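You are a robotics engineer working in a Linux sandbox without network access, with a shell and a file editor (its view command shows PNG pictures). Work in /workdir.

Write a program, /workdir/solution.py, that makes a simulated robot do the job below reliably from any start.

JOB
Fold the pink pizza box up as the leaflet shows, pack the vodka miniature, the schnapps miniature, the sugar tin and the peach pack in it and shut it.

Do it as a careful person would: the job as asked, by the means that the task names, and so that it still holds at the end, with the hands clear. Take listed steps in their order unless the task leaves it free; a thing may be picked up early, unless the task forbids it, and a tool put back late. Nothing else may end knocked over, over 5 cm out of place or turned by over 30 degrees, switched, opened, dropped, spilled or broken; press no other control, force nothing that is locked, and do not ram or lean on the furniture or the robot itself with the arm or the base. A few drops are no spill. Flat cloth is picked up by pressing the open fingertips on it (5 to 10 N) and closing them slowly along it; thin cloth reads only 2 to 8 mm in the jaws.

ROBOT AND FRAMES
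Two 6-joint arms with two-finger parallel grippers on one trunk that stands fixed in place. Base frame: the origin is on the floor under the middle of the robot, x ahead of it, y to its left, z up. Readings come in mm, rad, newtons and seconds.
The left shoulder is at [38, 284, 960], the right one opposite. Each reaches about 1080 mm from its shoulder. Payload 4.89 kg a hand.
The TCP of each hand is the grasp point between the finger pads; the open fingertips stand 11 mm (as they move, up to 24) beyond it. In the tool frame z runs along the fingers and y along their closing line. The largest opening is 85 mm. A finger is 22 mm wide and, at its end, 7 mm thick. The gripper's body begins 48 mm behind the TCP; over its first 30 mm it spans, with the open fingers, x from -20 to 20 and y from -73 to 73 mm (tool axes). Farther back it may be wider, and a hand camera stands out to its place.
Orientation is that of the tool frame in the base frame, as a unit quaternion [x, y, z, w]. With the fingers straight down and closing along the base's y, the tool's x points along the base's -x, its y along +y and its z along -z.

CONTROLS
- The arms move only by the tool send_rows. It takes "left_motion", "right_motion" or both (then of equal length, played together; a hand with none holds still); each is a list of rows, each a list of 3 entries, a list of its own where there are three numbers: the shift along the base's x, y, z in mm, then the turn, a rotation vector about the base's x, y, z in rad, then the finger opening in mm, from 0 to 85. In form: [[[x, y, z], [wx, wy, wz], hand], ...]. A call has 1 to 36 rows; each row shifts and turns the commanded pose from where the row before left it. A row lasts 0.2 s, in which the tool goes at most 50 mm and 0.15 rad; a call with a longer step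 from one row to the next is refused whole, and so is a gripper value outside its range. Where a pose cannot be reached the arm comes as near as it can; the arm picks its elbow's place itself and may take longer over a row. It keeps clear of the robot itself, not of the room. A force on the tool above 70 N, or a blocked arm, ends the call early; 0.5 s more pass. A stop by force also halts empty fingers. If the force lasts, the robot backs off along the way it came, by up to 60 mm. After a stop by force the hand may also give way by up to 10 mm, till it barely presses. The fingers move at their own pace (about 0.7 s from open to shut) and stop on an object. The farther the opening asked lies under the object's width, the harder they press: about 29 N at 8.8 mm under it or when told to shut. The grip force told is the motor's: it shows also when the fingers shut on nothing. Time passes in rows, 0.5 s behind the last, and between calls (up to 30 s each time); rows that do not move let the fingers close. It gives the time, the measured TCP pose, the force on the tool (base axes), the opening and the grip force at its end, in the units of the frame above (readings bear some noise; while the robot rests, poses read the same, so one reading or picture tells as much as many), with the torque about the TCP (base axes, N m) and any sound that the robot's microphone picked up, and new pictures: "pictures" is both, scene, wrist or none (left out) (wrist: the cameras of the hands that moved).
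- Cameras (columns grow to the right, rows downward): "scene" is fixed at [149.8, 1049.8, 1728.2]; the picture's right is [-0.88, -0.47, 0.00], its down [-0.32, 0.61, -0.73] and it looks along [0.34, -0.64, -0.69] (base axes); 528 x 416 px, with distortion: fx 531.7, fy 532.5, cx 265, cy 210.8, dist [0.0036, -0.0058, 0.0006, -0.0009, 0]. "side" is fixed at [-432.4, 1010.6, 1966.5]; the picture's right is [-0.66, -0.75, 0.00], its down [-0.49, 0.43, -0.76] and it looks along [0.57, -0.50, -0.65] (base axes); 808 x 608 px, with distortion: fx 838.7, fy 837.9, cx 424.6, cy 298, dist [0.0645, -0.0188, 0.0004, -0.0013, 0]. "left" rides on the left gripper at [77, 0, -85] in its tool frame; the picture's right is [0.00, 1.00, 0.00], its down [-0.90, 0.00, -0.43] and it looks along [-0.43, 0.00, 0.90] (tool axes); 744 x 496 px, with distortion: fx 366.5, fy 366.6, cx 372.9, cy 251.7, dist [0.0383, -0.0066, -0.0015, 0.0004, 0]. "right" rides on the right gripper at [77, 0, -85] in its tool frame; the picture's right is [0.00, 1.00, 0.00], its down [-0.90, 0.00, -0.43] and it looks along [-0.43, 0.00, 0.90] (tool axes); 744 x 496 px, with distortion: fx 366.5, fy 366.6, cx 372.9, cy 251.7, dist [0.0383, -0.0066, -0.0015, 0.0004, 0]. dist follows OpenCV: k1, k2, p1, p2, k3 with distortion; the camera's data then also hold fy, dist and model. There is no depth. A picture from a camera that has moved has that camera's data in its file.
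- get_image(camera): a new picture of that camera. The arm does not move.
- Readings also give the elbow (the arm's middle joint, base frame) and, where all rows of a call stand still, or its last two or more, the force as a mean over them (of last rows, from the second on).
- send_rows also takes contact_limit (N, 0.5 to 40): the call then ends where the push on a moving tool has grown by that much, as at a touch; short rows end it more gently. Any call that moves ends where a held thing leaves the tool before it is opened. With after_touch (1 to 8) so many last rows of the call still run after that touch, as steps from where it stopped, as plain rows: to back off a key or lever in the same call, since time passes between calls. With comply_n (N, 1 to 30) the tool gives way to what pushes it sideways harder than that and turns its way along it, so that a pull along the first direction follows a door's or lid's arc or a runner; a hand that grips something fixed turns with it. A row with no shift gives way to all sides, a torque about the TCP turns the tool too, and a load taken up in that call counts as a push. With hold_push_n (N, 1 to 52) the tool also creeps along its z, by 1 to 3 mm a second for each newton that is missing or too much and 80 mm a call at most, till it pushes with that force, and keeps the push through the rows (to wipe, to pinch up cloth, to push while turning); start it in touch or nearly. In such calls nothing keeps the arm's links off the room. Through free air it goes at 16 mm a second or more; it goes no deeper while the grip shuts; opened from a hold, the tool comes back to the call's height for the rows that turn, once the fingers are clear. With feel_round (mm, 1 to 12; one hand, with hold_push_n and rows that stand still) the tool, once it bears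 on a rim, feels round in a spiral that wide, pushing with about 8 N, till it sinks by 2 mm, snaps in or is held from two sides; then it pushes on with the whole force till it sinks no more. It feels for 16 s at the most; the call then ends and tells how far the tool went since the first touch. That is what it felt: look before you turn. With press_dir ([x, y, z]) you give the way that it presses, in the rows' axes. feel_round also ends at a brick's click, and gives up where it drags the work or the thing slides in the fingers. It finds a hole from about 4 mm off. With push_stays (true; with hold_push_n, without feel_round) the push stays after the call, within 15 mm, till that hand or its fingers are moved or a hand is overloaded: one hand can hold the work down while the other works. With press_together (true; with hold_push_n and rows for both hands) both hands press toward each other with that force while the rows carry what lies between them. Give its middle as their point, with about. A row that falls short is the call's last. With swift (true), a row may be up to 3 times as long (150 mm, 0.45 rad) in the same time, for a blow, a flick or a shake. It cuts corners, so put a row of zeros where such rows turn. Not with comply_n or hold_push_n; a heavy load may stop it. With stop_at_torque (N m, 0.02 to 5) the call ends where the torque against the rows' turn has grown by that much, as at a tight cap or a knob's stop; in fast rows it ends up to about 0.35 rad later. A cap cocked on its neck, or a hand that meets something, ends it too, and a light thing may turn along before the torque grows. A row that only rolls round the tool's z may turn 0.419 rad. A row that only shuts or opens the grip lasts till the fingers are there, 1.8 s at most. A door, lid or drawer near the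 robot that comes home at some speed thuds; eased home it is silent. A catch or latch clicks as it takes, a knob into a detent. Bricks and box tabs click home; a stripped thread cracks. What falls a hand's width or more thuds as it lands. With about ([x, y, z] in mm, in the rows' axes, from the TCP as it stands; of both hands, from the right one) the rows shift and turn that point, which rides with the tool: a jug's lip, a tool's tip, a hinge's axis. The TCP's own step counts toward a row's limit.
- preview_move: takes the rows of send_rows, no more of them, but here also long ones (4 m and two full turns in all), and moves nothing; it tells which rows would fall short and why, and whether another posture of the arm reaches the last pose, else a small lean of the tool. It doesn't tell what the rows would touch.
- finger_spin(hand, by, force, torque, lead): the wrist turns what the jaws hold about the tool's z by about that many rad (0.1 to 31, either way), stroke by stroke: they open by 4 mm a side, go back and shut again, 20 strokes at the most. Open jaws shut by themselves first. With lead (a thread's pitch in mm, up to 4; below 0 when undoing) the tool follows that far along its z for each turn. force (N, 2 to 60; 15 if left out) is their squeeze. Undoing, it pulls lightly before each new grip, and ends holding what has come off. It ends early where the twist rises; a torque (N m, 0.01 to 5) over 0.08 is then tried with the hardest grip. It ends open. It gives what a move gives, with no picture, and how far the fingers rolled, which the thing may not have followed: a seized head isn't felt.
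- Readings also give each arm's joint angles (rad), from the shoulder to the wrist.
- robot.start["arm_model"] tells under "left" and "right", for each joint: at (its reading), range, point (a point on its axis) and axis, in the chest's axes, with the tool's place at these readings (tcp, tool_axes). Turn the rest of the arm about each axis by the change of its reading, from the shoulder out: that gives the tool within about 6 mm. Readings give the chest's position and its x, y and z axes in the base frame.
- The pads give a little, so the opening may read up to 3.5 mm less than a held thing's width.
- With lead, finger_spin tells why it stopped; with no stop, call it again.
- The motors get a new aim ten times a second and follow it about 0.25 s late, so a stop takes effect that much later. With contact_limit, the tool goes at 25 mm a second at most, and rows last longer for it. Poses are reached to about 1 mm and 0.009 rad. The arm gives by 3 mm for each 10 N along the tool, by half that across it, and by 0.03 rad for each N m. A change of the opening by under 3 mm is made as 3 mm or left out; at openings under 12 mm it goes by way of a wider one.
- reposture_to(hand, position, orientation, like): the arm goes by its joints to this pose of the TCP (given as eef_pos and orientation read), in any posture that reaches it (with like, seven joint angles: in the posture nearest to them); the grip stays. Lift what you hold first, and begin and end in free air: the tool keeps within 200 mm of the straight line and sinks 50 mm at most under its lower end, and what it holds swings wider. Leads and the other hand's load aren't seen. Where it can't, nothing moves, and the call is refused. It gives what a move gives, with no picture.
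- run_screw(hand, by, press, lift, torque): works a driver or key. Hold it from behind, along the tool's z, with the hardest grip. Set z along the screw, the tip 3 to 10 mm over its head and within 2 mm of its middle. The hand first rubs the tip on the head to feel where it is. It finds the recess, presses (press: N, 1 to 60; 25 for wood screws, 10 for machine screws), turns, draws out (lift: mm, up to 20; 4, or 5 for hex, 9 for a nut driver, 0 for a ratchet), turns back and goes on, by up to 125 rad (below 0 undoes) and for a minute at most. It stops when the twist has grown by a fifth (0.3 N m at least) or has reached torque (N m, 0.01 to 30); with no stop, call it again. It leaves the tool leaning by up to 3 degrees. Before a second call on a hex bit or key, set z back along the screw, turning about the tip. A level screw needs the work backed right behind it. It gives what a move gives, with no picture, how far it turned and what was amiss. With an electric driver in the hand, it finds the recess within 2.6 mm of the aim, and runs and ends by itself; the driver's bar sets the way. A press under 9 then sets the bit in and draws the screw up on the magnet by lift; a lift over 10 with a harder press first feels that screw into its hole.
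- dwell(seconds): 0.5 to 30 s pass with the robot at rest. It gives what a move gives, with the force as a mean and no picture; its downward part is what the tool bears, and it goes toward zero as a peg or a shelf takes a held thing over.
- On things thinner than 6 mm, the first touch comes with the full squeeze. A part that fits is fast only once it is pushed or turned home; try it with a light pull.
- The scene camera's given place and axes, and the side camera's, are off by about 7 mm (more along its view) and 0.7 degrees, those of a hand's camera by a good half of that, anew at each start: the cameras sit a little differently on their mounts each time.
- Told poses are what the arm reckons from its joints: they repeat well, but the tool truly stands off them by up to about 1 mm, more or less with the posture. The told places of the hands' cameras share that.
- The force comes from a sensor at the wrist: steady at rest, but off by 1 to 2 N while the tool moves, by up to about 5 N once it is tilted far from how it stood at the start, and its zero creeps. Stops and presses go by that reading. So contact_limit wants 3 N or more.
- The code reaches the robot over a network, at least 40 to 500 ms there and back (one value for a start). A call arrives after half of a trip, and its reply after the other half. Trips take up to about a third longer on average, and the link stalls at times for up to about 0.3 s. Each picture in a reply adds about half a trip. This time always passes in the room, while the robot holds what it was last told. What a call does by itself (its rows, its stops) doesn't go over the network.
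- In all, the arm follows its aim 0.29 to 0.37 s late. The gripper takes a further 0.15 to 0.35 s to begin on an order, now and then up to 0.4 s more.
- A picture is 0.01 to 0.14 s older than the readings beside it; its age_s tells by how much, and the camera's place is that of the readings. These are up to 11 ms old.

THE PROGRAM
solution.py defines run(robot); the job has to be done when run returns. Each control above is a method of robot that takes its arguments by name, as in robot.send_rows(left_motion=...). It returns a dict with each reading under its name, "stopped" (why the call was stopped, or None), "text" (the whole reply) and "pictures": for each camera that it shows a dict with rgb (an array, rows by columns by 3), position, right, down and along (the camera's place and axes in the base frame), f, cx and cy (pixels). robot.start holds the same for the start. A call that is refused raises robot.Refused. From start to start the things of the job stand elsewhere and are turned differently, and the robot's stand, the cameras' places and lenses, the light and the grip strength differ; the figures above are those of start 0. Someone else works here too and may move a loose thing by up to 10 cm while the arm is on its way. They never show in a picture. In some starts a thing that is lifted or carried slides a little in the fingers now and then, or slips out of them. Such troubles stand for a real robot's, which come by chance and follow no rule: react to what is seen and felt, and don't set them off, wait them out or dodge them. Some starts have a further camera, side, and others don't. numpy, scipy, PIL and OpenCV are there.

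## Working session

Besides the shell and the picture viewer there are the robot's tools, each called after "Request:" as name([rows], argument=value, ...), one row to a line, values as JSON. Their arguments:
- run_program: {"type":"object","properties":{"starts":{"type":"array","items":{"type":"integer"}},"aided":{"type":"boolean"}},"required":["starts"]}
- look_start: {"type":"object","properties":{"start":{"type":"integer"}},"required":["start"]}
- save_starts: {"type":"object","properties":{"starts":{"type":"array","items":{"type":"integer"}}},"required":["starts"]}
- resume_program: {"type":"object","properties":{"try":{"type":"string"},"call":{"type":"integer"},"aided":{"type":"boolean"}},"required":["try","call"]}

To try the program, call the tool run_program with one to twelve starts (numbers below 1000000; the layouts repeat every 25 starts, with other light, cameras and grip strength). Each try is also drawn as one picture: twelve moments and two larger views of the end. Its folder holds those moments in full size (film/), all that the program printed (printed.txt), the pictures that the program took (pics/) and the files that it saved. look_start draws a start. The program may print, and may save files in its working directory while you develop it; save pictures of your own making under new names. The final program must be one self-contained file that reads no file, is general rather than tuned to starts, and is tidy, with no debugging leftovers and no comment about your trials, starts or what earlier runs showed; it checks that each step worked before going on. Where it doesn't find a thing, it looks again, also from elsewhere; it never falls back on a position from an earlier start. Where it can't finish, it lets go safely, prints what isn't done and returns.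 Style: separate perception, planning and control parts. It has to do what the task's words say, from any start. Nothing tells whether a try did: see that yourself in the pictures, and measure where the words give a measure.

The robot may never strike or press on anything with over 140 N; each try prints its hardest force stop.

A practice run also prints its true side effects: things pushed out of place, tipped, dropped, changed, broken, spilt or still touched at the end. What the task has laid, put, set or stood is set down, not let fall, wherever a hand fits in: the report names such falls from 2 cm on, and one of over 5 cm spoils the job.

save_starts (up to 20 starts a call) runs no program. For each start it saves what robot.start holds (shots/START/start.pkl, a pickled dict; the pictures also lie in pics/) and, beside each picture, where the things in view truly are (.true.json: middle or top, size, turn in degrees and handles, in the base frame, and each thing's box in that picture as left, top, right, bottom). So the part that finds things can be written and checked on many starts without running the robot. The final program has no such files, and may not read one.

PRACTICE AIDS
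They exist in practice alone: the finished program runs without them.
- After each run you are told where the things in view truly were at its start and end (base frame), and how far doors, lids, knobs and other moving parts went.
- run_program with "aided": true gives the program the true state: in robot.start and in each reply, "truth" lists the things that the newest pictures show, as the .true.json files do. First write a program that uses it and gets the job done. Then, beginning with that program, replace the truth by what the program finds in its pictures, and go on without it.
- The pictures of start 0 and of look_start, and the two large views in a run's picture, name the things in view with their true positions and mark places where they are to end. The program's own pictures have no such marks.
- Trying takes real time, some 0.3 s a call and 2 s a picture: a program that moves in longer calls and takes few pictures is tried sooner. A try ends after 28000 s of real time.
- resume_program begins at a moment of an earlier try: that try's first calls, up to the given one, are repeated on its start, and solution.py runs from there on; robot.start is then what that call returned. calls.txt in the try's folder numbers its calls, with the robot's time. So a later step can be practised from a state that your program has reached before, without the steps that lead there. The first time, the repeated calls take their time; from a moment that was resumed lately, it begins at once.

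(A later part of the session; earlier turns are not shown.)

```bash
cd /workdir; ls; ls dev src; wc -l src/*; cat src/e_job.py
```

```text
dev
pics
runs
shots
solution.py
src
start0
dev:
build.py
common.py
dry.py
dv.py
ed.py
from.sh
lib0.py
m.png
m2.png
m_from.py
m_survey.py
mont.py
ortho.py
reach.py
sec.sh
src_034
src_036
src_038
t1.py
t_acc.py
t_ang.py
t_col.py
t_find.py
t_items.py
t_items2.py
t_lay.py
t_look.py
t_refind.py
t_var.py
walls.pkl
wrap.py

src:
a_model.py
b_see.py
c_plan.py
d_control.py
e_job.py
  169 src/a_model.py
  298 src/b_see.py
  340 src/c_plan.py
  185 src/d_control.py
  378 src/e_job.py
 1370 total


# ======================================================================================
# The job
# ======================================================================================

def survey(bench):
    """Find the flat blank and the wall, feel the table's height, and learn how the cameras sit on their mounts."""
    views = [bench.view(camera) for camera in ('scene', *HANDS)]
    bench.box, _ = calibrate(search_box(bench.box, views, 400, range(-180, 180, 3)), views, 30)
    bench.box.yaw = (bench.box.yaw + 180) % 360 - 180
    bench.arms.wall = find_wall(views, bench.box.origin + vec(300, -400))
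    if max(agreement(bench.box, view) for view in views) < 0.3:
        raise Failure('the blank is not in sight')
    views = []
    for hand, other in (HANDS[::-1], HANDS):
        bench.park(other)
        views += [bench.view_from(hand, aim) for aim in SURVEY[hand]]
    floor = Aim(UP * CARD, 180)
    bench.travel('left', [floor.at_height(CLEAR)])
    bench.box.origin[2] += bench.touch_down('left', floor, 25)
    bench.park('left')
    views.append(bench.view('scene'))
    bench.box, mounts = calibrate(bench.box, views, 0.3)
    if min(agreement(bench.box, view) for view in views) < 0.4:
        raise Failure('the views of the blank do not agree')
    bench.mounts = mounts


def catch_edge(bench, hand, crease, first):
    """Drag a panel's free edge up from the table by friction: once to bend it, again to get under it."""
    beside = crease.aim(0, -5)
    bench.find_box(hand, beside.at_height(CLEAR))
    crease = replace(crease, point=crease.point + UP * (bench.touch_down(hand, beside, 5) - 0.5))
    inward = -heading(crease.outward)
    low = crease.aim(0, 1).shifted(-UP)
    bench.move(hand, [crease.aim(0, -4).shifted(-2 * UP), low.shifted(-UP)], step=2)
    bench.press(hand, [low] * 5 + crease.arc(8, (first / 8, first), 1), inward, 18)
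    bench.move(hand, [crease.aim(first / 2, -7), crease.aim(0, -6).shifted(-UP), low], step=6)
    bench.press(hand, [crease.aim(0, 1)] * 3 + crease.arc(6, (5, 30), 1), inward, 18)
    return crease


def fold_panel(bench, hand, panel, crease, top, seconds, wanted):
    """Fold a panel over to top and keep it there for some seconds, so that it springs back to about wanted."""
    if bench.box.angles.get(panel, 0) < 55:
        crease = catch_edge(bench, hand, crease, 34)
    else:
        bench.travel(hand, [crease.aim(40, 8).at_height(CLEAR)])
    bench.move(hand, crease.arc(8, (40, 75), (8, 11)) + crease.arc(12, (76, 88), 11, (81, 24)), step=8, rest=2)
    bench.move(hand, crease.arc(6, (95, top), 11, 24), step=8, rest=2)
    if seconds:
        bench.arms.wait(seconds)
    bench.move(hand, crease.arc(5, (120, 65), 11, 24) + [crease.aim(65, 11, 24).at_height(CLEAR)], step=20)
    ears = {name: -25 for name, child in PANELS.items() if child.parent == panel}
    bench.box = bench.box.folded({panel: wanted, **ears})
    above = Aim(crease.point - 55 * heading(crease.outward) + UP * CLEAR, crease.spin, 24)
    angle = bench.look(hand, above, [{panel: angle} for angle in (10, 20, *range(55, 116, 10))])[panel]
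    if angle < wanted - 12:
        raise Failure(f'the {panel} stands at {angle:.0f} degrees')


def fold_side(bench, side):
    sign, outward, hand = (1, 0, 'left') if side == 'right' else (-1, 180, 'right')
    bench.hold(side, holder(bench.box, side, vec(10 - 60 * sign, 0), outward + 180, 22), 40)
    fold_panel(bench, hand, f'{side} side', Crease(vec(sign * 101.5, 0), outward, 49, outward + 90), 160, 7.5, 90)


def fold_ear(bench, side, end):
    """Swing an ear in past its place.

    A back ear has to stay square, or the back wall jams under it.  A front ear's fold
    pulls the side outward, which is then set upright again.
    """
    ear, sign, row = f'{side} {end} ear', 1 if side == 'right' else -1, 1 if end == 'back' else -1
    if end == 'back':
        hand, spin = 'left', 90 if side == 'right' else 135
        bench.hold('right', holder(bench.box, 'right', vec(0, -45), 270, 22), 30)
    elif side == 'right':
        hand, spin = 'left', 90
        bench.hold('right', holder(bench.box, 'right', vec(-50, 0), 180, 22), 30)
    else:
        hand, spin = 'right', 180
        bench.hold('left', Aim(vec(0, 45, CARD), 90, pitch=25), 30)
    sweep = ear_sweep(sign, row, spin, np.linspace(-45, 145 if end == 'front' else 157, 16))
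    back = ear_sweep(sign, row, spin, np.linspace(125, 60, 4))
    bench.look(hand, sweep[0].at_height(CLEAR))
    bench.travel(hand, sweep[:1])
    bench.move(hand, sweep, step=12, rest=1)
    bench.arms.wait(7)
    bench.move(hand, back + [back[-1].at_height(CLEAR)], step=30)
    if end == 'front':
        upright = touching(Aim(vec(sign * 101, -70, 40), spin, pitch=5), vec(-sign, 0))
        beside = upright.shifted(vec(19 * sign, 0))
        bench.move(hand, [beside.at_height(70), beside])
        bench.move(hand, [upright, beside], step=6)
        bench.move(hand, [beside.at_height(CLEAR)])
    bench.box = bench.box.folded({ear: 83 if end == 'front' else 92})
    angles = bench.look(hand, Aim(vec(sign * 60, row * 90, 130), spin), [{ear: angle} for angle in range(-40, 41, 10)])
    if angles[ear] < 50:
        raise Failure(f'the {ear} did not fold')


def bend_front(bench):
    """Lift the front wall and bend its upper half inward, so that it stays within the fingers' reach."""
    wall, top = Crease(vec(0, -91.5), 270, 103.5, 180), Crease(vec(0, -85.5, 47.5), 270, 54, 180)
    catch_edge(bench, 'right', Crease(vec(0, -141), 270, 54, 180), 50)
    bench.move('right', wall.arc(3, (22, 32), 15) + wall.arc(5, (38, 62), (17, 23)), step=9)
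    bench.move('right', wall.arc(12, (64, 83), (23, 21), (81, 20)), step=12, rest=3)
    bench.move('right', [wall.aim(93, 18, 20)] + top.arc(10, (95, 175), 16, 20), step=8, rest=10)
    bench.move('right', top.arc(4, (150, 95), 16, 20) + wall.arc(5, (90, 55), 20, 20), step=20)
    bench.box = bench.box.folded({'front wall': 46, 'wall top': 50, 'inner wall': 5})
    changes = [{'front wall': angle / 2, 'wall top': angle} for angle in range(0, 41, 10)]
    if bench.look('right', wall.aim(55, 20, 20).at_height(130), changes)['front wall'] < 30:
        raise Failure('the front wall did not come up')


def roll_in(bench):
    """Roll the inner wall down over the ears and pinch it to the front wall, so that the tabs come over their slots."""
    sprung = {'front wall': 61, 'wall top': 64, 'inner wall': 42, 'left front ear': 86, 'right front ear': 86}
    closed = {'front wall': 89.5, 'wall top': 88, 'inner wall': 91, 'left front ear': 90, 'right front ear': 90}
    paths = [(FROM_BOTH_SIDES, 5)] if bench.box.angles['inner wall'] > 25 else [(OVER_THE_TOP, 6), (DOWN_THE_INSIDE, 2)]
    first = paths[0][0][0]
    bench.travel('right', [first.at_height(130), first])
    for path, step in paths:
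        bench.move('right', path, step=step, rest=2)
    bench.box = bench.box.folded(closed)
    bench.move('right', [Aim(vec(0, -85, 19), 180)], rest=4)
    for pull in (8, 16, 24, 32):        # weak jaws need the arm's help to drag the tabs over the floor
        bench.press('right', [], vec(0, -0.9, 0.436), pull, rest=6)
        if bench.arms.width('right') < 11:
            break
    bench.press('right', [], vec(0, -0.9, 0.436), 2, rest=6)
    bench.arms.grip('right', 30)
    bench.travel('right', [Aim(vec(0, -88, 75), 180, 30)])
    if bench.look('right', Aim(vec(0, -110, 130), 180, 30), [sprung])['front wall'] < 80:
        raise Failure('the inner wall sprang back')


def lock_front(bench):
    bench.hold('left', Aim(vec(0, 45, CARD), 90, pitch=25), 40)
    if bench.box.angles.get('front wall', 0) < 30:
        bend_front(bench)
    if bench.box.angles['inner wall'] < 80:
        roll_in(bench)
    on_top = Aim(vec(0, -86, 56), 180)
    bench.travel('right', [on_top.at_height(80)])
    bench.travel('right', [on_top], step=8)
    for force in (24, 32, 40, 50):
        bench.press('right', [], -UP, force, rest=10)
        if bench.arms.clicks >= 2:
            return
    raise Failure('the tabs did not click')


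def make_room(bench):
    """Draw the box forward over the place that its front wall has left, till both arms have room at the lid."""
    shift = vec(0, -np.clip(560 - bench.box.local(SHOULDERS['left'])[1], 0, 95))
    if shift[1] < -10:
        wall = Aim(vec(0, -88, 28), 180, 36)
        bench.find_box('right', wall.at(vec(0, -30, 170)))
        bench.travel('right', [wall.at_height(70), wall])
        bench.arms.grip('right', 0)
        if not bench.arms.holds('right'):
            raise Failure('the jaws missed the front wall')
        bench.move('right', [wall.shifted(shift).opened(0)], step=10)
        bench.arms.grip('right', wall.opening)
        bench.box = replace(bench.box, origin=bench.box.place(shift))


def measure_lid(bench):
    """How far the lid has swung up from the table, seen from the side."""
    changes = [lid_angles(swing, set_in_lid) for swing, set_in_lid in product(range(0, 181, 6), (0, 15, 30, 45))]
    angles = bench.look('right', LID_LOOKOUT, changes)
    bench.box = bench.box.folded({name: angles[name] for name in ('back wall', 'lid')})
    return angles['back wall'] + angles['lid']


def lift_far_edge(bench):
    """Bend the flap just enough for a finger to get under it."""
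    bench.hold('right', holder(bench.box, 'right', vec(0, 175), 270, 22), 40)
    crease = catch_edge(bench, 'left', FLAP_CREASE, 34)
    bench.move('left', [crease.aim(40, 8)] * 3 + [crease.aim(20, -8), crease.aim(20, -8).at_height(CLEAR)], step=15)
    bench.box = bench.box.folded({'back wall': 0, 'lid': 0, 'flap': 22})
    bench.arms.travel('right', [bench.arms.present('right').shifted(UP * (CLEAR + 20))])


def raise_back_wall(bench):
    """Lift the lid and push it on till the back wall stands at the ears.  It springs part of the way back."""
    lift_far_edge(bench)
    bench.hold('right', Aim(vec(0, -32, CARD), 270, pitch=32), 25)
    beside = behind_flap(0).shifted(vec(0, 16))
    bench.find_box('left', FLAP_CREASE.aim(0, -5).at_height(CLEAR))
    bench.travel('left', [beside.shifted(UP * 30), beside])
    bench.move('left', [behind_flap(swing) for swing in range(0, 116, 5)], step=12, rest=5)
    bench.move('left', [behind_flap(swing) for swing in range(105, 34, -10)])
    bench.box = bench.box.folded({'back wall': 33, 'lid': 6})
    bench.clear_hands()
    if measure_lid(bench) < 28:
        raise Failure('the lid did not come up')


def fold_on_lid(bench, hand, holding, panel, *fold):
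    """Fold a panel of the lid while the other hand holds the lid flat, which tips the tray up."""
    other, = set(HANDS) - {hand}
    at_rest = {name: bench.box.angles.get(name, 0) for name in ('floor', 'back wall', 'lid')}
    bench.hold(other, holding, 40, onto_lid(holding))
    way_out = bench.placed(onto_lid(holding)[::-1])
    bench.box = bench.box.folded({'floor': sum(at_rest.values()) - 10, 'back wall': 0, 'lid': 0})
    try:
        fold_panel(bench, hand, panel, *fold)
    finally:
        bench.box = bench.box.folded(at_rest)
        bench.park(hand)
        bench.arms.travel(other, way_out)


def fold_wing(bench, side):
    sign, outward, hand = (1, 0, 'left') if side == 'right' else (-1, 180, 'right')
    holding = holder(bench.box, side, vec(-2.5 - 52.5 * sign, 225), outward + 180, 27)
    fold_on_lid(bench, hand, holding, f'{side} wing', Crease(vec(sign * 97, 225), outward, 41, 90), 165, 7.5, 96)


def fold_flap(bench):
    """The flap is left short of square: its spring against the front wall keeps the lid shut."""
    fold_on_lid(bench, 'left', holder(bench.box, 'right', vec(0, 175), 270, 22), 'flap', FLAP_CREASE, 135, 0, 68)


def see_things(bench, aim):
    """Look at the goods from an aim of the base frame."""
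    bench.arms.travel('right', [aim])
    seen = find_things(bench.view('right'), bench.table)
    bench.things.update(seen)
    return seen


def locate(bench, name):
    for aim in lookouts(bench.box, bench.arms.wall):
        if name in see_things(bench, aim):
            return bench.things[name]
    raise Failure(f'the {name} was not found')


def slide(bench, thing, shift):
    """Draw a thing over the table with the shut fingers on its top."""
    arms = bench.arms
    top = Aim(thing.place(vec(thing.kind.grip, 0, 20)), azimuth_of(arms.wall.normal))
    top = touching(reachable('right', top, arms.wall), -UP)
    arms.travel('right', [top.shifted(UP * 80), top.shifted(UP * 8)])
    arms.move('right', [top.shifted(-UP * 5)], step=2, contact_limit=3)
    arms.press('right', [], -UP, 6, rest=4)
    arms.press('right', [arms.present('right').shifted(shift)], -UP, 6, step=8)
    arms.travel('right', [arms.present('right').shifted(UP * 80)])
    bench.things[thing.name] = replace(thing, origin=thing.origin + shift)


def approach(bench, name):
    """Come over the thing, till a last look shows it where the hand expects it.  Tells the aims to take and put it."""
    thing, settled = bench.things.get(name) or locate(bench, name), False
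    for _ in range(10):
        scene = bench.box, bench.arms.wall, obstacles_for(thing, bench.box, bench.things)
        transfer = best_transfer(thing, *scene)
        if settled and transfer:
            return transfer
        if settled:
            slide(bench, thing, best_slide(thing, *scene))
            thing, settled = bench.things[name], False
            continue
        above = transfer[0].shifted(UP * 60) if transfer else Aim(thing.origin + vec(-60, 20, 130), 190, WIDE, pitch=15)
        seen = see_things(bench, above).get(name)
        settled = seen is not None and np.linalg.norm(seen.origin - thing.origin) < 10
        thing = seen or locate(bench, name)
    raise Failure(f'the hand did not get at the {name}')


def pick_up(bench, name, take, opening):
    arms = bench.arms
    arms.travel('right', [take.shifted(UP * 60), take.shifted(UP * 25)])
    if arms.move('right', [take], step=5, contact_limit=8):
        raise Failure(f'the fingers met something at the {name}')
    arms.grip('right', opening, rest=3)
    if not arms.holds('right') or arms.width('right') > GOODS[name].width + 3:
        raise Failure(f'the jaws missed the {name}')
    del bench.things[name]
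    arms.move('right', [take.opened(opening).shifted(UP * 60)], step=20)
    if not arms.holds('right'):
        raise Failure(f'the {name} slipped out')


def put_down(bench, name, put):
    """Lower the held thing till it bears on the box's floor, and let go."""
    arms = bench.arms
    above = put.shifted(UP * 60)
    for limit in (4, 8, 12):
        arms.travel('right', carrying(arms.present('right').at_height(bench.table + above.point[2]),
                                      above.placed(bench.box), arms.wall))
        if limit > 4 or bench.box_has_moved():
            bench.find_box('right', above.at(BOX_LOOKOUT.point))
            bench.travel('right', [above])
        touched = arms.holds('right') and bench.move('right', [put.shifted(-UP * 8)], step=4, contact_limit=limit)
        if not touched or not arms.holds('right'):
            raise Failure(f'the {name} slipped out')
        if bench.box.local(arms.present('right').point)[2] < put.point[2] + 10:
            arms.grip('right', GOODS[name].width + 6, rest=3)
            arms.travel('right', [arms.present('right').shifted(UP * 100)], step=20)
            return
    raise Failure(f'the {name} does not go into its place')


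def pack(bench, name):
    bench.find_box('right', BOX_LOOKOUT)
    take, put = approach(bench, name)
    pick_up(bench, name, take, put.opening)
    put_down(bench, name, put)


def shut_lid(bench):
    """Swing the lid over, tuck the flap in behind the front wall with the other finger, and press the lid down."""
    bench.find_box('right', LID_LOOKOUT)
    swing = measure_lid(bench)
    set_in_lid = np.clip(bench.box.angles['lid'] - lid_angles(swing)['lid'], 0, 45)
    way = [behind_lid(angle, set_in_lid) for angle in np.linspace(np.clip(swing - 6, 15, 150), 158, 26)]
    bench.hold('right', Aim(vec(-90, -96, 51), 270).leaning(32, 235), 15, slack=10)
    bench.travel('left', [way[0].backed(100).at_height(280), way[0].backed(100)])
    bench.move('left', way, step=15)
    tuck = [way[-1].opened(81)] + [tucking(160, fold) for fold in (70, 79, 87, 95, 103, 110)]
    bench.move('left', [aim for aim in tuck for _ in range(4)])       # slowly, since the jaws lag behind the arm
    bench.move('left', [tucking(angle, 110) for angle in (163, 166, 169.5)], step=3, rest=2)
    bench.move('left', [tucking(169.5, fold) for fold in (103, 95, 87, 79) for _ in range(4)])
    bench.move('left', [behind_lid(angle).opened(75) for angle in (170, 174, 178, 181)], step=4, rest=8)
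    bench.travel('left', [behind_lid(170).opened(75)], step=8)
    bench.box = bench.box.folded({'back wall': 88, 'lid': 92})
    bench.clear_hands()
    swing = measure_lid(bench)
    if swing < 176:
        raise Failure(f'the lid stands open by {180 - swing:.0f} degrees')


STEPS = [
    ('find the blank', survey),
    ('fold the left side', fold_side, 'left'),
    ('fold the right side', fold_side, 'right'),
    ('fold the right front ear', fold_ear, 'right', 'front'),
    ('fold the left front ear', fold_ear, 'left', 'front'),
    ('lock the front wall', lock_front),
    ('make room for the lid', make_room),
    ('fold the right back ear', fold_ear, 'right', 'back'),
    ('fold the left back ear', fold_ear, 'left', 'back'),
    ('raise the back wall', raise_back_wall),
    ('fold the right wing', fold_wing, 'right'),
    ('fold the left wing', fold_wing, 'left'),
    ('fold the flap', fold_flap),
    *((f'pack the {name}', pack, name) for name in GOODS),
    ('shut the lid', shut_lid),
]


def carry_out(bench, title, step, *arguments):
    """Try a step a few times; the hands are clear of the work after each try.  Tells whether it worked."""
    for _ in range(4):
        try:
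            try:
                step(bench, *arguments)
                return True
            finally:
                bench.clear_hands()
        except (Failure, bench.arms.robot.Refused) as trouble:
            print(f'Trying to {title}: {trouble}.')
    return False


def run(robot):
    bench = Bench(robot)
    for number, step in enumerate(STEPS):
        if not carry_out(bench, *step):
            print('Not done:', ', '.join(title for title, *_ in STEPS[number:]) + '.')
            return
    print('The box is folded, packed and shut.')
```

Request:
resume_program(try="039_start12", call=362, aided=true)

```text
start 12: the program ran to its end; ended at 1142 s after 69 calls; force stops 1, the hardest at 79 N; side effects: kit peach was dropped, not set down; peach pack was let fall 14 cm into its place; picture: runs/040_start12/film.png
truly, at the start (base frame, mm): pink pizza box middle [634.0, 282.0, 741.0], turned 14.0 degrees; vodka miniature middle [716.0, -164.0, 750.0], turned -75.0 degrees; pink pizza box inside top [633.0, 284.0, 743.0], turned 14.0 degrees; schnapps miniature middle [796.0, 44.0, 750.0], turned -30.0 degrees; sugar tin middle [883.0, 133.0, 750.0], turned 177.0 degrees; peach pack middle [936.0, -112.0, 750.0], turned -157.0 degrees; pink pizza box back wall middle [605.0, 395.0, 741.0], turned to -0.0 degrees (shut 90.0, open 0.0); pink pizza box left side middle [512.0, 251.0, 741.0], turned to 0.0 degrees (shut 90.0, open 0.0); pink pizza box left back ear middle [483.0, 363.0, 741.0], turned to 0.0 degrees (shut 90.0, open 0.0); pink pizza box front wall middle [663.0, 169.0, 741.0], turned to -0.0 degrees (shut 90.0, open 0.0); pink pizza box right side middle [756.0, 313.0, 741.0], turned to 0.0 degrees (shut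 90.0, open 0.0); pink pizza box inner wall middle [676.0, 116.0, 741.0], turned to 0.0 degrees (shut 90.0, open 0.0); pink pizza box right back ear middle [727.0, 425.0, 741.0], turned to 0.0 degrees (shut 90.0, open 0.0); pink pizza box left front ear middle [541.0, 137.0, 741.0], turned to -0.0 degrees (shut 90.0, open 0.0); pink pizza box lid middle [577.0, 502.0, 741.0], turned to 0.0 degrees (shut 90.0, open 0.0); pink pizza box wall top middle [670.0, 142.0, 741.0], turned to -0.0 degrees (shut 90.0, open 0.0)
truly, at the end (base frame, mm): pink pizza box middle [646.0, 189.0, 741.0], turned 13.0 degrees; vodka miniature middle [598.0, 219.0, 753.0], turned -77.0 degrees; pink pizza box inside top [645.0, 190.0, 743.0], turned 13.0 degrees; schnapps miniature middle [612.0, 160.0, 753.0], turned -76.0 degrees; sugar tin middle [679.0, 234.0, 753.0], turned -173.0 degrees; pink pizza box left side middle [547.0, 165.0, 766.0], turned to 89.9 degrees (shut 90.0, open 0.0); pink pizza box wall top middle [666.0, 102.0, 790.0], turned to 92.1 degrees (shut 90.0, open 0.0); pink pizza box front wall middle [667.0, 99.0, 766.0], turned to 89.4 degrees (shut 90.0, open 0.0); pink pizza box inner wall middle [665.0, 106.0, 766.0], turned to 87.0 degrees (shut 90.0, open 0.0); pink pizza box left lid wing middle [534.0, 240.0, 860.0], turned to 90.6 degrees (shut 90.0, open 0.0); pink pizza box lid middle [624.0, 281.0, 863.0], turned to 54.9 degrees (shut 90.0, open 0.0); pink pizza box left back ear middle [554.0, 256.0, 766.0], turned to 92.6 degrees (shut 90.0, open 0.0); pink pizza box back wall middle [621.0, 292.0, 761.0], turned to 52.7 degrees (shut 90.0, open 0.0); pink pizza box lid flap middle [632.0, 246.0, 963.0], turned to 13.3 degrees (shut 90.0, open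 0.0)
truly, parts that move: pink pizza box back wall turns from 90 (shut) to 0 (open) degrees: -0 at the start, -0 to 90.6 on the way, 52.7 at the end; pink pizza box left side turns from 90 (shut) to 0 (open) degrees: 0 at the start, 0 to 90.1 on the way, 89.9 at the end; pink pizza box left back ear turns from 90 (shut) to 0 (open) degrees: 0 at the start, 0 to 92.6 on the way, 92.6 at the end; pink pizza box front wall turns from 90 (shut) to 0 (open) degrees: -0 at the start, -0 to 90.5 on the way, 89.4 at the end; pink pizza box right side turns from 90 (shut) to 0 (open) degrees: 0 at the start, 0 to 90.1 on the way, 89.8 at the end; pink pizza box inner wall turns from 90 (shut) to 0 (open) degrees: 0 at the start, 0 to 87 on the way, 87 at the end; pink pizza box right back ear turns from 90 (shut) to 0 (open) degrees: 0 at the start, 0 to 116.4 on the way, 100.2 at the end; pink pizza box left front ear turns from 90 (shut) to 0 (open) degrees: -0 at the start, -0 to -0 on the way, -0 at the end
Trying to shut the lid: the left arm fell short: out of reach.
Trying to shut the lid: the lid stands open by 139 degrees.
Trying to shut the lid: the left arm fell short: stopped in row 28 (left hand): the force on the tool passed its limit at 79 N (the readings are from after the stop); the commanded pose is now the measured one.
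Trying to shut the lid: the box was not found.
FAILED shut the lid
calls 431 cpu 9
```

```bash
cd /workdir; cat src/a_model.py src/c_plan.py
```

```text
"""Fold the pizza box from its flat blank, pack the four things into it and shut it.

Lengths are in mm, angles in degrees, forces in N.  The box frame has its origin on the
table under the middle of the box's floor, x toward the right side and y toward the lid.
"""
import re
from collections import namedtuple
from colorsys import rgb_to_hsv
from dataclasses import dataclass, field, replace
from itertools import product

import cv2
import numpy as np
from scipy.ndimage import gaussian_filter1d, map_coordinates
from scipy.optimize import least_squares
from scipy.spatial import KDTree
from scipy.spatial.transform import Rotation

HANDS = ('left', 'right')
UP = np.array([0.0, 0.0, 1.0])


class Failure(Exception):
    """A step did not work."""


# ======================================================================================
# Geometry and the models of the blank and the goods
# ======================================================================================

def vec(x, y, z=0.0):
    return np.array([x, y, z], float)


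def heading(azimuth):
    return vec(np.cos(np.radians(azimuth)), np.sin(np.radians(azimuth)))


def azimuth_of(direction):
    return float(np.degrees(np.arctan2(direction[1], direction[0])))


def turned(degrees):
    """Rotation matrix of a rotation vector given in degrees."""
    return Rotation.from_rotvec(np.radians(degrees)).as_matrix()


Panel = namedtuple('Panel', 'parent hinge outward outline')


def blank_panels():
    """The flat blank.

    A panel folds up from its parent about a line through hinge, across its outward azimuth.
    The floor and the back wall both count from the table, on which the crease between them lies.
    """
    def strip(parent, y0, y1, half0, half1=None):
        half1 = half1 or half0
        return Panel(parent, (0, y0), 90 if y1 > y0 else 270,
                     [(-half0, y0), (half0, y0), (half1, y1), (-half1, y1)])

    panels = {
        'floor': strip(None, 91.5, -91.5, 101.5),
        'front wall': strip('floor', -91.5, -140.7, 103),
        'wall top': strip('front wall', -140.7, -147.4, 98.5),
        'inner wall': strip('wall top', -147.4, -195, 98.5, 96),
        'back wall': strip(None, 91.5, 140.6, 101.5),
        'lid': strip('back wall', 140.6, 313.6, 97),
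        'flap': strip('lid', 313.6, 354, 92, 80),
    }
    paired = {
        'side': ('floor', (101.5, 0), 0, [(101.5, -88.2), (150.5, -88.2), (150.5, 88.2), (101.5, 88.2)]),
        'front ear': ('{} side', (0, -88.2), 270,
                      [(104.5, -88.2), (148.5, -88.2), (148.5, -128), (138.5, -148), (104.5, -148)]),
        'back ear': ('{} side', (0, 88.2), 90,
                     [(104.5, 88.2), (148.5, 88.2), (148.5, 124), (138.5, 144), (104.5, 144)]),
        'tab': ('inner wall', (0, -195), 270, [(40, -195), (73, -195), (71, -198), (42, -198)]),
        'wing': ('lid', (97, 0), 0, [(97, 147), (105, 148.5), (115, 154), (123, 163), (131, 176),
                                     (138, 191), (138, 291), (97, 306)]),
    }
    for side, sign in (('right', 1), ('left', -1)):
        for name, (parent, (hx, hy), outward, outline) in paired.items():
            panels[f'{side} {name}'] = Panel(parent.format(side), (sign * hx, hy), (90 + sign * (outward - 90)) % 360,
                                             [(sign * x, y) for x, y in outline])
    return panels


PANELS = blank_panels()
CARD = 3.0              # thickness of the card; the creases lie at half of it
USUAL_TABLE = 740.0     # first guess of the table's height, which is then measured


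@dataclass
class Frame:
    """A level frame on the table."""
    origin: np.ndarray
    yaw: float

    def place(self, point):
        """A point of this frame in the base frame."""
        return self.origin + np.asarray(point, float) @ turned(UP * self.yaw).T

    def local(self, point):
        return (np.asarray(point, float) - self.origin) @ turned(UP * self.yaw)


@dataclass
class Box(Frame):
    """Where the box stands and how far each crease is folded."""
    angles: dict = field(default_factory=dict)

    def folded(self, angles):
        return replace(self, angles={**self.angles, **angles})

    def frames(self):
        """For each panel, the rotation and shift from the flat blank to the base frame."""
        frames = {None: (turned(UP * self.yaw), self.origin)}
        for name, panel in PANELS.items():
            rotation, shift = frames[panel.parent]
            if self.angles.get(name):
                hinge = vec(*panel.hinge, CARD / 2)
                fold = turned(heading(panel.outward - 90) * self.angles[name])
                rotation, shift = rotation @ fold, shift + rotation @ (hinge - fold @ hinge)
            frames[name] = rotation, shift
        return [frames[name] for name in PANELS]

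    def carry(self, panel_numbers, points):
        """Points of the flat blank, each on the panel with the given number, in the base frame."""
        rotations, shifts = map(np.array, zip(*self.frames()))
        return np.einsum('nij,...nj->...ni', rotations[panel_numbers], points) + shifts[panel_numbers]


def prism(outline, bottom, top):
    return [(x, sign * y, z) for x, y in outline for sign in (-1, 1) for z in (bottom, top)]


# hull: corners, the long axis along x; hues: the range of its colour; grip: x of the grip point;
# turns: the turns under which it can be gripped; slot: its place in the box; spin: the hand's there.
Kind = namedtuple('Kind', 'hull hues width grip turns slot spin')
BOTTLE = np.array(prism([(-47, 19), (-44, 22), (20, 22)], 5, 16) + prism([(-45, 18), (18, 18)], 0, 21)
                  + prism([(47, 6.5)], 4.5, 16.5))
TIN = np.array(prism([26.5 * heading(angle)[:2] for angle in range(0, 181, 15)], 1, 19.5))
CARTON = np.array(prism([(-37.5, 24), (37.5, 24)], 0, 20))
GOODS = {
    'vodka miniature': Kind(BOTTLE, (18, 45), 44, -9, (0, 180), vec(-41, 40), 180),
    'schnapps miniature': Kind(BOTTLE, (-15, 18), 44, -9, (0, 180), vec(-41, -24), 180),
    'sugar tin': Kind(TIN, (-60, 15), 53, 0, range(0, 360, 15), vec(44, 45), 205),
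    'peach pack': Kind(CARTON, (32, 65), 48, 0, (0, 180), vec(50, -25), 180),
}


@dataclass
class Thing(Frame):
    """One of the goods as it lies on the table."""
    name: str

    @property
    def kind(self):
        return GOODS[self.name]


@dataclass
class Wall:
    """The wall at the table's right end."""
    normal: np.ndarray
    offset: float

    def distance(self, points):
        return points @ self.normal - self.offset


# ======================================================================================
# Planning
# ======================================================================================

SHOULDERS = {'left': vec(60, 420, 960), 'right': vec(60, -420, 960)}
PARKING = {'left': vec(380, 620), 'right': vec(420, -150)}
FINGERS_DOWN = np.diag([1.0, -1.0, -1.0])
WIDE = 85.0             # the largest opening
CLEAR = 110.0           # height of the fingertips on the way from one place to another


def tool_rotation(spin, roll, pitch):
    return Rotation.from_euler('ZXY', [spin, -roll, pitch], degrees=True).as_matrix() @ FINGERS_DOWN


def tool_angles(rotation):
    """The inverse of tool_rotation."""
    spin, roll, pitch = Rotation.from_matrix(rotation @ FINGERS_DOWN).as_euler('ZXY', degrees=True)
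    return wrist_spin(spin), -roll, pitch


def wrist_spin(spin):
    """The spin within the one turn that the wrist can make."""
    return (spin - 10) % 360 + 10


@dataclass(frozen=True)
class Aim:
    """A pose of a hand.

    point is the middle between the fingertips or, if finger is given, the inner edge of
    the fingertip that lies toward that azimuth.  spin is the azimuth of the camera's side.
    The wrist leans toward the camera by pitch and along the closing line by roll.
    """
    point: np.ndarray
    spin: float
    opening: float = 0.0
    finger: float = None
    roll: float = 0.0
    pitch: float = 0.0

    def leaning(self, angle, toward):
        pitch, roll, _ = heading(toward - self.spin) * angle
        return replace(self, roll=self.roll + roll, pitch=self.pitch + pitch)

    def at(self, point):
        return replace(self, point=point)

    def shifted(self, shift):
        return self.at(self.point + shift)

    def at_height(self, height):
        return self.at(vec(*self.point[:2], height))

    def backed(self, distance):
        """The aim drawn back along the fingers."""
        return self.shifted(-distance * self.rotation()[:, 2])

    def opened(self, opening):
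        return replace(self, opening=opening)

    def placed(self, frame):
        """An aim of the given frame in the base frame."""
        return replace(self, point=frame.place(self.point), spin=wrist_spin(self.spin + frame.yaw),
                       finger=None if self.finger is None else self.finger + frame.yaw)

    def angles(self):
        return np.array([self.spin, self.roll, self.pitch])

    def rotation(self):
        return tool_rotation(*self.angles())

    def tip(self):
        """Where point lies in the tool frame; the fingers swing forward as they close."""
        side = 0 if self.finger is None else np.sign(np.sin(np.radians(self.spin - self.finger)))
        return vec(0, side * self.opening / 2, np.sqrt(57.15 ** 2 - (self.opening / 2 - 5.5) ** 2) - 33)

    def tcp(self):
        return self.point - self.rotation() @ self.tip()


def forearm_end(hand, aim):
    """Where the forearm meets the wrist when the hand is at the aim."""
    side = 1 if hand == 'left' else -1
    along_tool = aim.rotation()[:, 2]
    wrist = aim.tcp() - 242 * along_tool
    outward = wrist - SHOULDERS[hand]
    skew = np.degrees(np.arcsin(min(1, 134 / np.hypot(*outward[:2]))))
    shoulder_axis = heading(azimuth_of(outward) + side * skew + 90)
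    link = np.cross(shoulder_axis, along_tool)
    return wrist + 100 * link / np.linalg.norm(link) + side * 134 * shoulder_axis


def relief(hand, aim, wall):
    """The azimuth toward which the wrist has to lean before the arm can take the aim; None if it need not."""
    end = forearm_end(hand, aim)
    stretch = np.linalg.norm(end - SHOULDERS[hand])
    if not 200 <= stretch <= 800:
        return azimuth_of(SHOULDERS[hand] - aim.point) + 180 * (stretch < 200)
    return azimuth_of(wall.normal) if wall.distance(end) < 65 else None


def reachable(hand, aim, wall):
    """The aim, leaning as far as the arm's reach and the wall need.

    An aim for one finger only leans about the closing line, which keeps the pad in its
    plane, and rises by as much as the fingertip's corner sinks.
    """
    for _ in range(130):
        toward = relief(hand, aim, wall)
        if toward is None:
            return aim if aim.finger is None else aim.shifted(UP * corner_sink(aim.pitch))
        aim = aim.leaning(0.5, toward if aim.finger is None else aim.spin + 180 * round((toward - aim.spin) / 180))
    raise Failure(f'the {hand} hand does not reach {aim.point.round()}')


def corner_sink(pitch):
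    return 11 * abs(np.sin(np.radians(pitch)))


Pose = namedtuple('Pose', 'tcp angles opening')


def blend(start, end, share):
    """Tool angles between two others.  The lean changes evenly as seen from the room."""
    spin = start[0] + share * (end[0] - start[0])
    first, last = (turned(UP * (angles[0] - spin)) @ vec(angles[2], angles[1]) for angles in (start, end))
    pitch, roll, _ = first + share * (last - first)
    return np.array([spin, roll, pitch])


def spread(start, aims, step):
    """One pose for each row on the way through the aims, the fingertips going straight."""
    poses = [start]
    for aim in aims:
        tcp, angles, _ = poses[-1]
        point = tcp + tool_rotation(*angles) @ aim.tip()
        shift = aim.point - point
        swing = np.degrees(np.linalg.norm((aim.rotation() - tool_rotation(*angles))[:, 2]))
        count = int(max(np.linalg.norm(shift) / step, np.hypot(aim.spin - angles[0], swing) / 7)) + 1
        for share in np.arange(1, count + 1) / count:
            between = blend(angles, aim.angles(), share)
            poses.append(Pose(point + share * shift - tool_rotation(*between) @ aim.tip(), between, aim.opening))
    return poses[1:]


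SURVEY = {
    'left': [Aim(vec(20, -60, 150), 90, WIDE), Aim(vec(0, 200, 240), 90, WIDE), Aim(vec(-30, 230, 120), 180, WIDE),
             Aim(vec(0, 200, 130), 270, WIDE), Aim(vec(0, 30, 250), 200, WIDE)],
    'right': [Aim(vec(-60, -120, 130), 90, WIDE), Aim(vec(-60, 20, 240), 110, WIDE), Aim(vec(-70, -60, 120), 180, WIDE),
              Aim(vec(-60, -110, 220), 270, WIDE), Aim(vec(-90, 90, 120), 270, WIDE)],
}
BOX_LOOKOUT = Aim(vec(0, 0, 150), 180, WIDE)
LID_LOOKOUT = Aim(vec(-170, 50, 220), 180, WIDE, pitch=40)


@dataclass(frozen=True)
class Crease:
    """A crease that lies on the table, with a panel of the given length beyond it, and the hand's spin there."""
    point: np.ndarray
    outward: float
    length: float
    spin: float

    def aim(self, angle, inset, opening=WIDE, tilt=3.5):
        """The fingertip under the panel, inset from its free edge, when it is folded by angle."""
        cos, sin, _ = heading(angle)
        radius, half = self.length - inset, CARD / 2
        point = self.point + heading(self.outward) * (radius * cos + half * sin) + UP * (half + radius * sin - half * cos)
        return Aim(point, self.spin, opening, self.outward).leaning(tilt, self.outward)

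    def arc(self, count, angles, insets, openings=WIDE):
        """count aims; angles, insets and openings are each one value or a pair of first and last."""
        values = (np.linspace(*np.broadcast_to(value, 2), count) for value in (angles, insets, openings))
        return [self.aim(*each) for each in zip(*values)]


FLAP_CREASE = Crease(vec(0, 313.6), 90, 40.4, 180)
FINGER_CORNERS = np.array([(x * a, y * b, z) for x, y, z in ((11, 7, 0), (10, 14, -8), (10, 14, -22))
                           for a in (-1, 1) for b in (-1, 1)])


def touching(aim, direction):
    """The aim, moved so that the shut fingers end at its point in the given direction."""
    return aim.shifted(-direction * np.max(FINGER_CORNERS @ aim.rotation().T @ direction))


def ear_sweep(side, end, spin, angles):
    """Shut fingers at the outer face of the ear in the corner with the signs side (x) and end (y)."""
    aims = []
    for angle in angles:
        cos, sin, _ = heading(angle)
        inward = vec(-side * cos, -end * sin)
        point = vec(side * (103 - 42 * sin), end * (88.2 + 42 * cos), np.interp(angle, [30, 85], [23, 29]))
        aims.append(touching(Aim(point - inward * CARD / 2, spin).leaning(6, 90 - 50 * side), inward))
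    return aims


def holder(box, hand, point, away, lean):
    """Shut fingers on the card that lean about away, so as to leave room for the other hand."""
    shoulder = azimuth_of(box.local(SHOULDERS[hand]) - point)
    return Aim(point + UP * CARD, away + np.clip((shoulder - away + 180) % 360 - 180, -25, 25), pitch=lean)


def lid_angles(swing, set_in_lid=0.0):
    """How the back wall and the lid share the lid's swing up from the table, given the fold that stays in the lid."""
    wall = np.interp(swing - set_in_lid, [0, 36, 110], [0, 30, 90])
    return {'back wall': wall, 'lid': swing - wall}


def lid_point(swing, along, inside, x=0.0, set_in_lid=0.0):
    """A point along the lid from its hinge and inside of it."""
    hinge = vec(91.5, CARD / 2) + 49.1 * heading(lid_angles(swing, set_in_lid)['back wall'])
    y, z, _ = hinge + along * heading(swing) + inside * heading(swing + 90)
    return vec(x, y, z)


def behind_flap(swing):
    """One finger under the flap, which is only bent a little."""
    point = lid_point(swing, np.interp(swing, [0, 30], [202, 191]), 4)
    opening, lean = np.interp(swing, [55, 100], [WIDE, 45]), np.interp(swing, [40, 115], [30, 8])
    return Aim(point, 180, opening, 90).leaning(lean, 90)


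def onto_lid(aim):
    """The way on which the fingers take the raised lid down to the table, where they end at the aim."""
    hinge = vec(aim.point[0], 91.5)
    return [aim.at(hinge + turned(vec(angle, 0)) @ (aim.point - hinge)).leaning(min(angle, 40) / 2, 270)
            for angle in range(58, 3, -6)]


def behind_lid(swing, set_in_lid=0.0):
    """One finger on the lid's outside, the other ahead of the flap."""
    along = np.interp(swing, [15, 70, 100, 140], [161, 146, 135, 111])
    point = lid_point(swing, along, np.interp(swing, [15, 65], [-16, -CARD / 2]), 55, set_in_lid)
    return Aim(point, 180, WIDE, 90).leaning(np.interp(swing, [40, 100, 150], [30, 10, 2]), 90)


def tucking(swing, fold):
    """One fingertip on the lid and one on its flap.  The hand rolls as the flap folds, so that neither has to slide."""
    aim = behind_lid(swing)
    along, inside, _ = vec(173, 0) + 26 * heading(fold) + CARD / 2 * heading(fold - 90)
    _, y, z = aim.point - lid_point(swing, along, inside)
    return Aim(aim.point, 180, np.hypot(y, z), 90).leaning(azimuth_of((y, z)), 270)


def inner_finger(*places):
    """Aims at the front wall for the finger on the box's inside; each place is its y, its z and the opening."""
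    return [Aim(vec(0, y, z), 180, opening, 90) for y, z, opening in places]


# The finger pushes the bent front wall upright, comes over its top and rolls the inner wall down.
OVER_THE_TOP = inner_finger((-165, 77, 48), (-130, 79, 48), (-92, 81, 48), (-71, 76, 48), (-55, 67, 48), (-48, 52, 48))
DOWN_THE_INSIDE = inner_finger((-48, 44, 45), (-49.3, 37.7, 44), (-51.7, 31.5, 41), (-54.5, 27, 38), (-57.7, 23, 35),
                               (-62, 18.5, 31), (-67, 16, 26), (-72, 16, 21), (-77, 17, 16))
# If the inner wall has been down before and has sprung back, the jaws close on the two walls.
FROM_BOTH_SIDES = inner_finger((-48, 28, 85), (-8, 28, 85), *((y, 17, y + 93) for y in range(-11, -78, -3)))


def lookouts(box, wall):
    """Aims, in the base frame, from which the right hand sees the table between the wall and the box."""
    inland = np.cross(wall.normal, UP)
    foot = box.origin - wall.distance(box.origin) * wall.normal
    return [Aim(foot + depth * inland + distance * wall.normal + UP * 280, wrist_spin(azimuth_of(-inland)), WIDE)
            for depth, distance in ((-60, 250), (60, 200), (-160, 200), (60, 370), (-160, 400), (-30, 540))]


def hand_spheres(aim):
    """Centres and radii of spheres about the fingers, the knuckles and the camera."""
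    half, tip = aim.opening / 2, aim.tip()[2]
    one_side = [(-5, half + 7, tip - 7, 8), (5, half + 7, tip - 7, 8), (0, half + 7, tip - 30, 11),
                (0, half + 17, tip - 56, 16), (0, 54, -70, 19), (77, 25, -95, 20)]
    spheres = np.array([(x, sign * y, z, radius) for x, y, z, radius in one_side for sign in (-1, 1)])
    return aim.tcp() + spheres[:, :3] @ aim.rotation().T, spheres[:, 3]


def surface_points(thing):
    hull = thing.kind.hull
    between = [share * hull[:, None] + (1 - share) * hull for share in (0, 0.25, 0.5)]
    return thing.place(np.unique(np.round(np.reshape(between, (-1, 3)) / 3), axis=0) * 3)


def obstacles_for(thing, box, things):
    """The box and the other goods as a tree of points."""
    others = [surface_points(other) for other in things.values() if other.name != thing.name]
    return KDTree(np.concatenate([box.carry(*RIM[:2])] + others))


def transfers(thing, box, wall, obstacles):
    """The ways to pack the thing: their merit, the aim to take it (base frame) and to put it down (box frame)."""
    kind = thing.kind
    for pitch, turn in product(range(0, 31, 5), kind.turns):
        height = 6 + corner_sink(pitch)
        point = kind.slot + vec(-kind.grip * heading(turn)[0], 0, CARD + height)
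        put = Aim(point, kind.spin, kind.width - 5, pitch=pitch)
        if not 50 <= wrist_spin(thing.yaw + turn) <= 330 or relief('right', put.placed(box), wall) is not None:
            continue
        for roll in (0, -4, 4, -8, 8):
            take = Aim(vec(kind.grip, 0, height + 3), turn, kind.width + 16, None, roll, pitch).placed(thing)
            if relief('right', take, wall) is None:
                centres, radii = hand_spheres(take)
                room = np.min(np.minimum(obstacles.query(centres)[0], wall.distance(centres) - 20) - radii)
                if room > 1:
                    yield min(room, 10) - pitch / 4 - abs(roll) - abs(take.spin - 210) / 60, take, put


def best_transfer(thing, box, wall, obstacles):
    """The aims to take the thing and to put it down; nothing if the hand can't get at it."""
    return max(transfers(thing, box, wall, obstacles), key=lambda way: way[0], default=())[1:]


def carrying(start, end, wall):
    """Aims between two others that keep the held thing level, or else lift it by as much as its end dips."""
    aims = []
    for share in np.linspace(0, 1, 11)[1:]:
        spin, roll, pitch = start.angles() + share * (end.angles() - start.angles())
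        level = Aim(start.point + share * (end.point - start.point), spin, end.opening, None, roll, pitch)
        aim = reachable('right', level, wall)
        aims.append(aim.shifted(UP * np.hypot(aim.pitch - end.pitch, aim.roll)))
    return aims


def best_slide(thing, box, wall, obstacles):
    """The shortest free slide over the table that brings the thing to where it can be taken."""
    inland = np.cross(wall.normal, UP)
    points = surface_points(thing)
    for distance in (40, 60, 80, 110, 140, 180, 240):
        options = []
        for azimuth in range(0, 360, 20):
            shift = distance * heading(azimuth)
            on_table = shift @ inland >= 0 or (thing.origin + shift - box.origin) @ inland > -100
            room = min(obstacles.query(points + share * shift)[0].min() for share in (0.25, 0.5, 0.75, 1))
            ends = (replace(thing, origin=thing.origin + shift - short * heading(azimuth)) for short in (15, 0))
            if on_table and room > 5 and all(any(transfers(end, box, wall, obstacles)) for end in ends):
                options.append((min(room, 30) + 20 * heading(azimuth) @ (wall.normal - inland), shift))
        if options:
            return max(options, key=lambda option: option[0])[1]
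    raise Failure(f'the hand cannot get at the {thing.name}')
```

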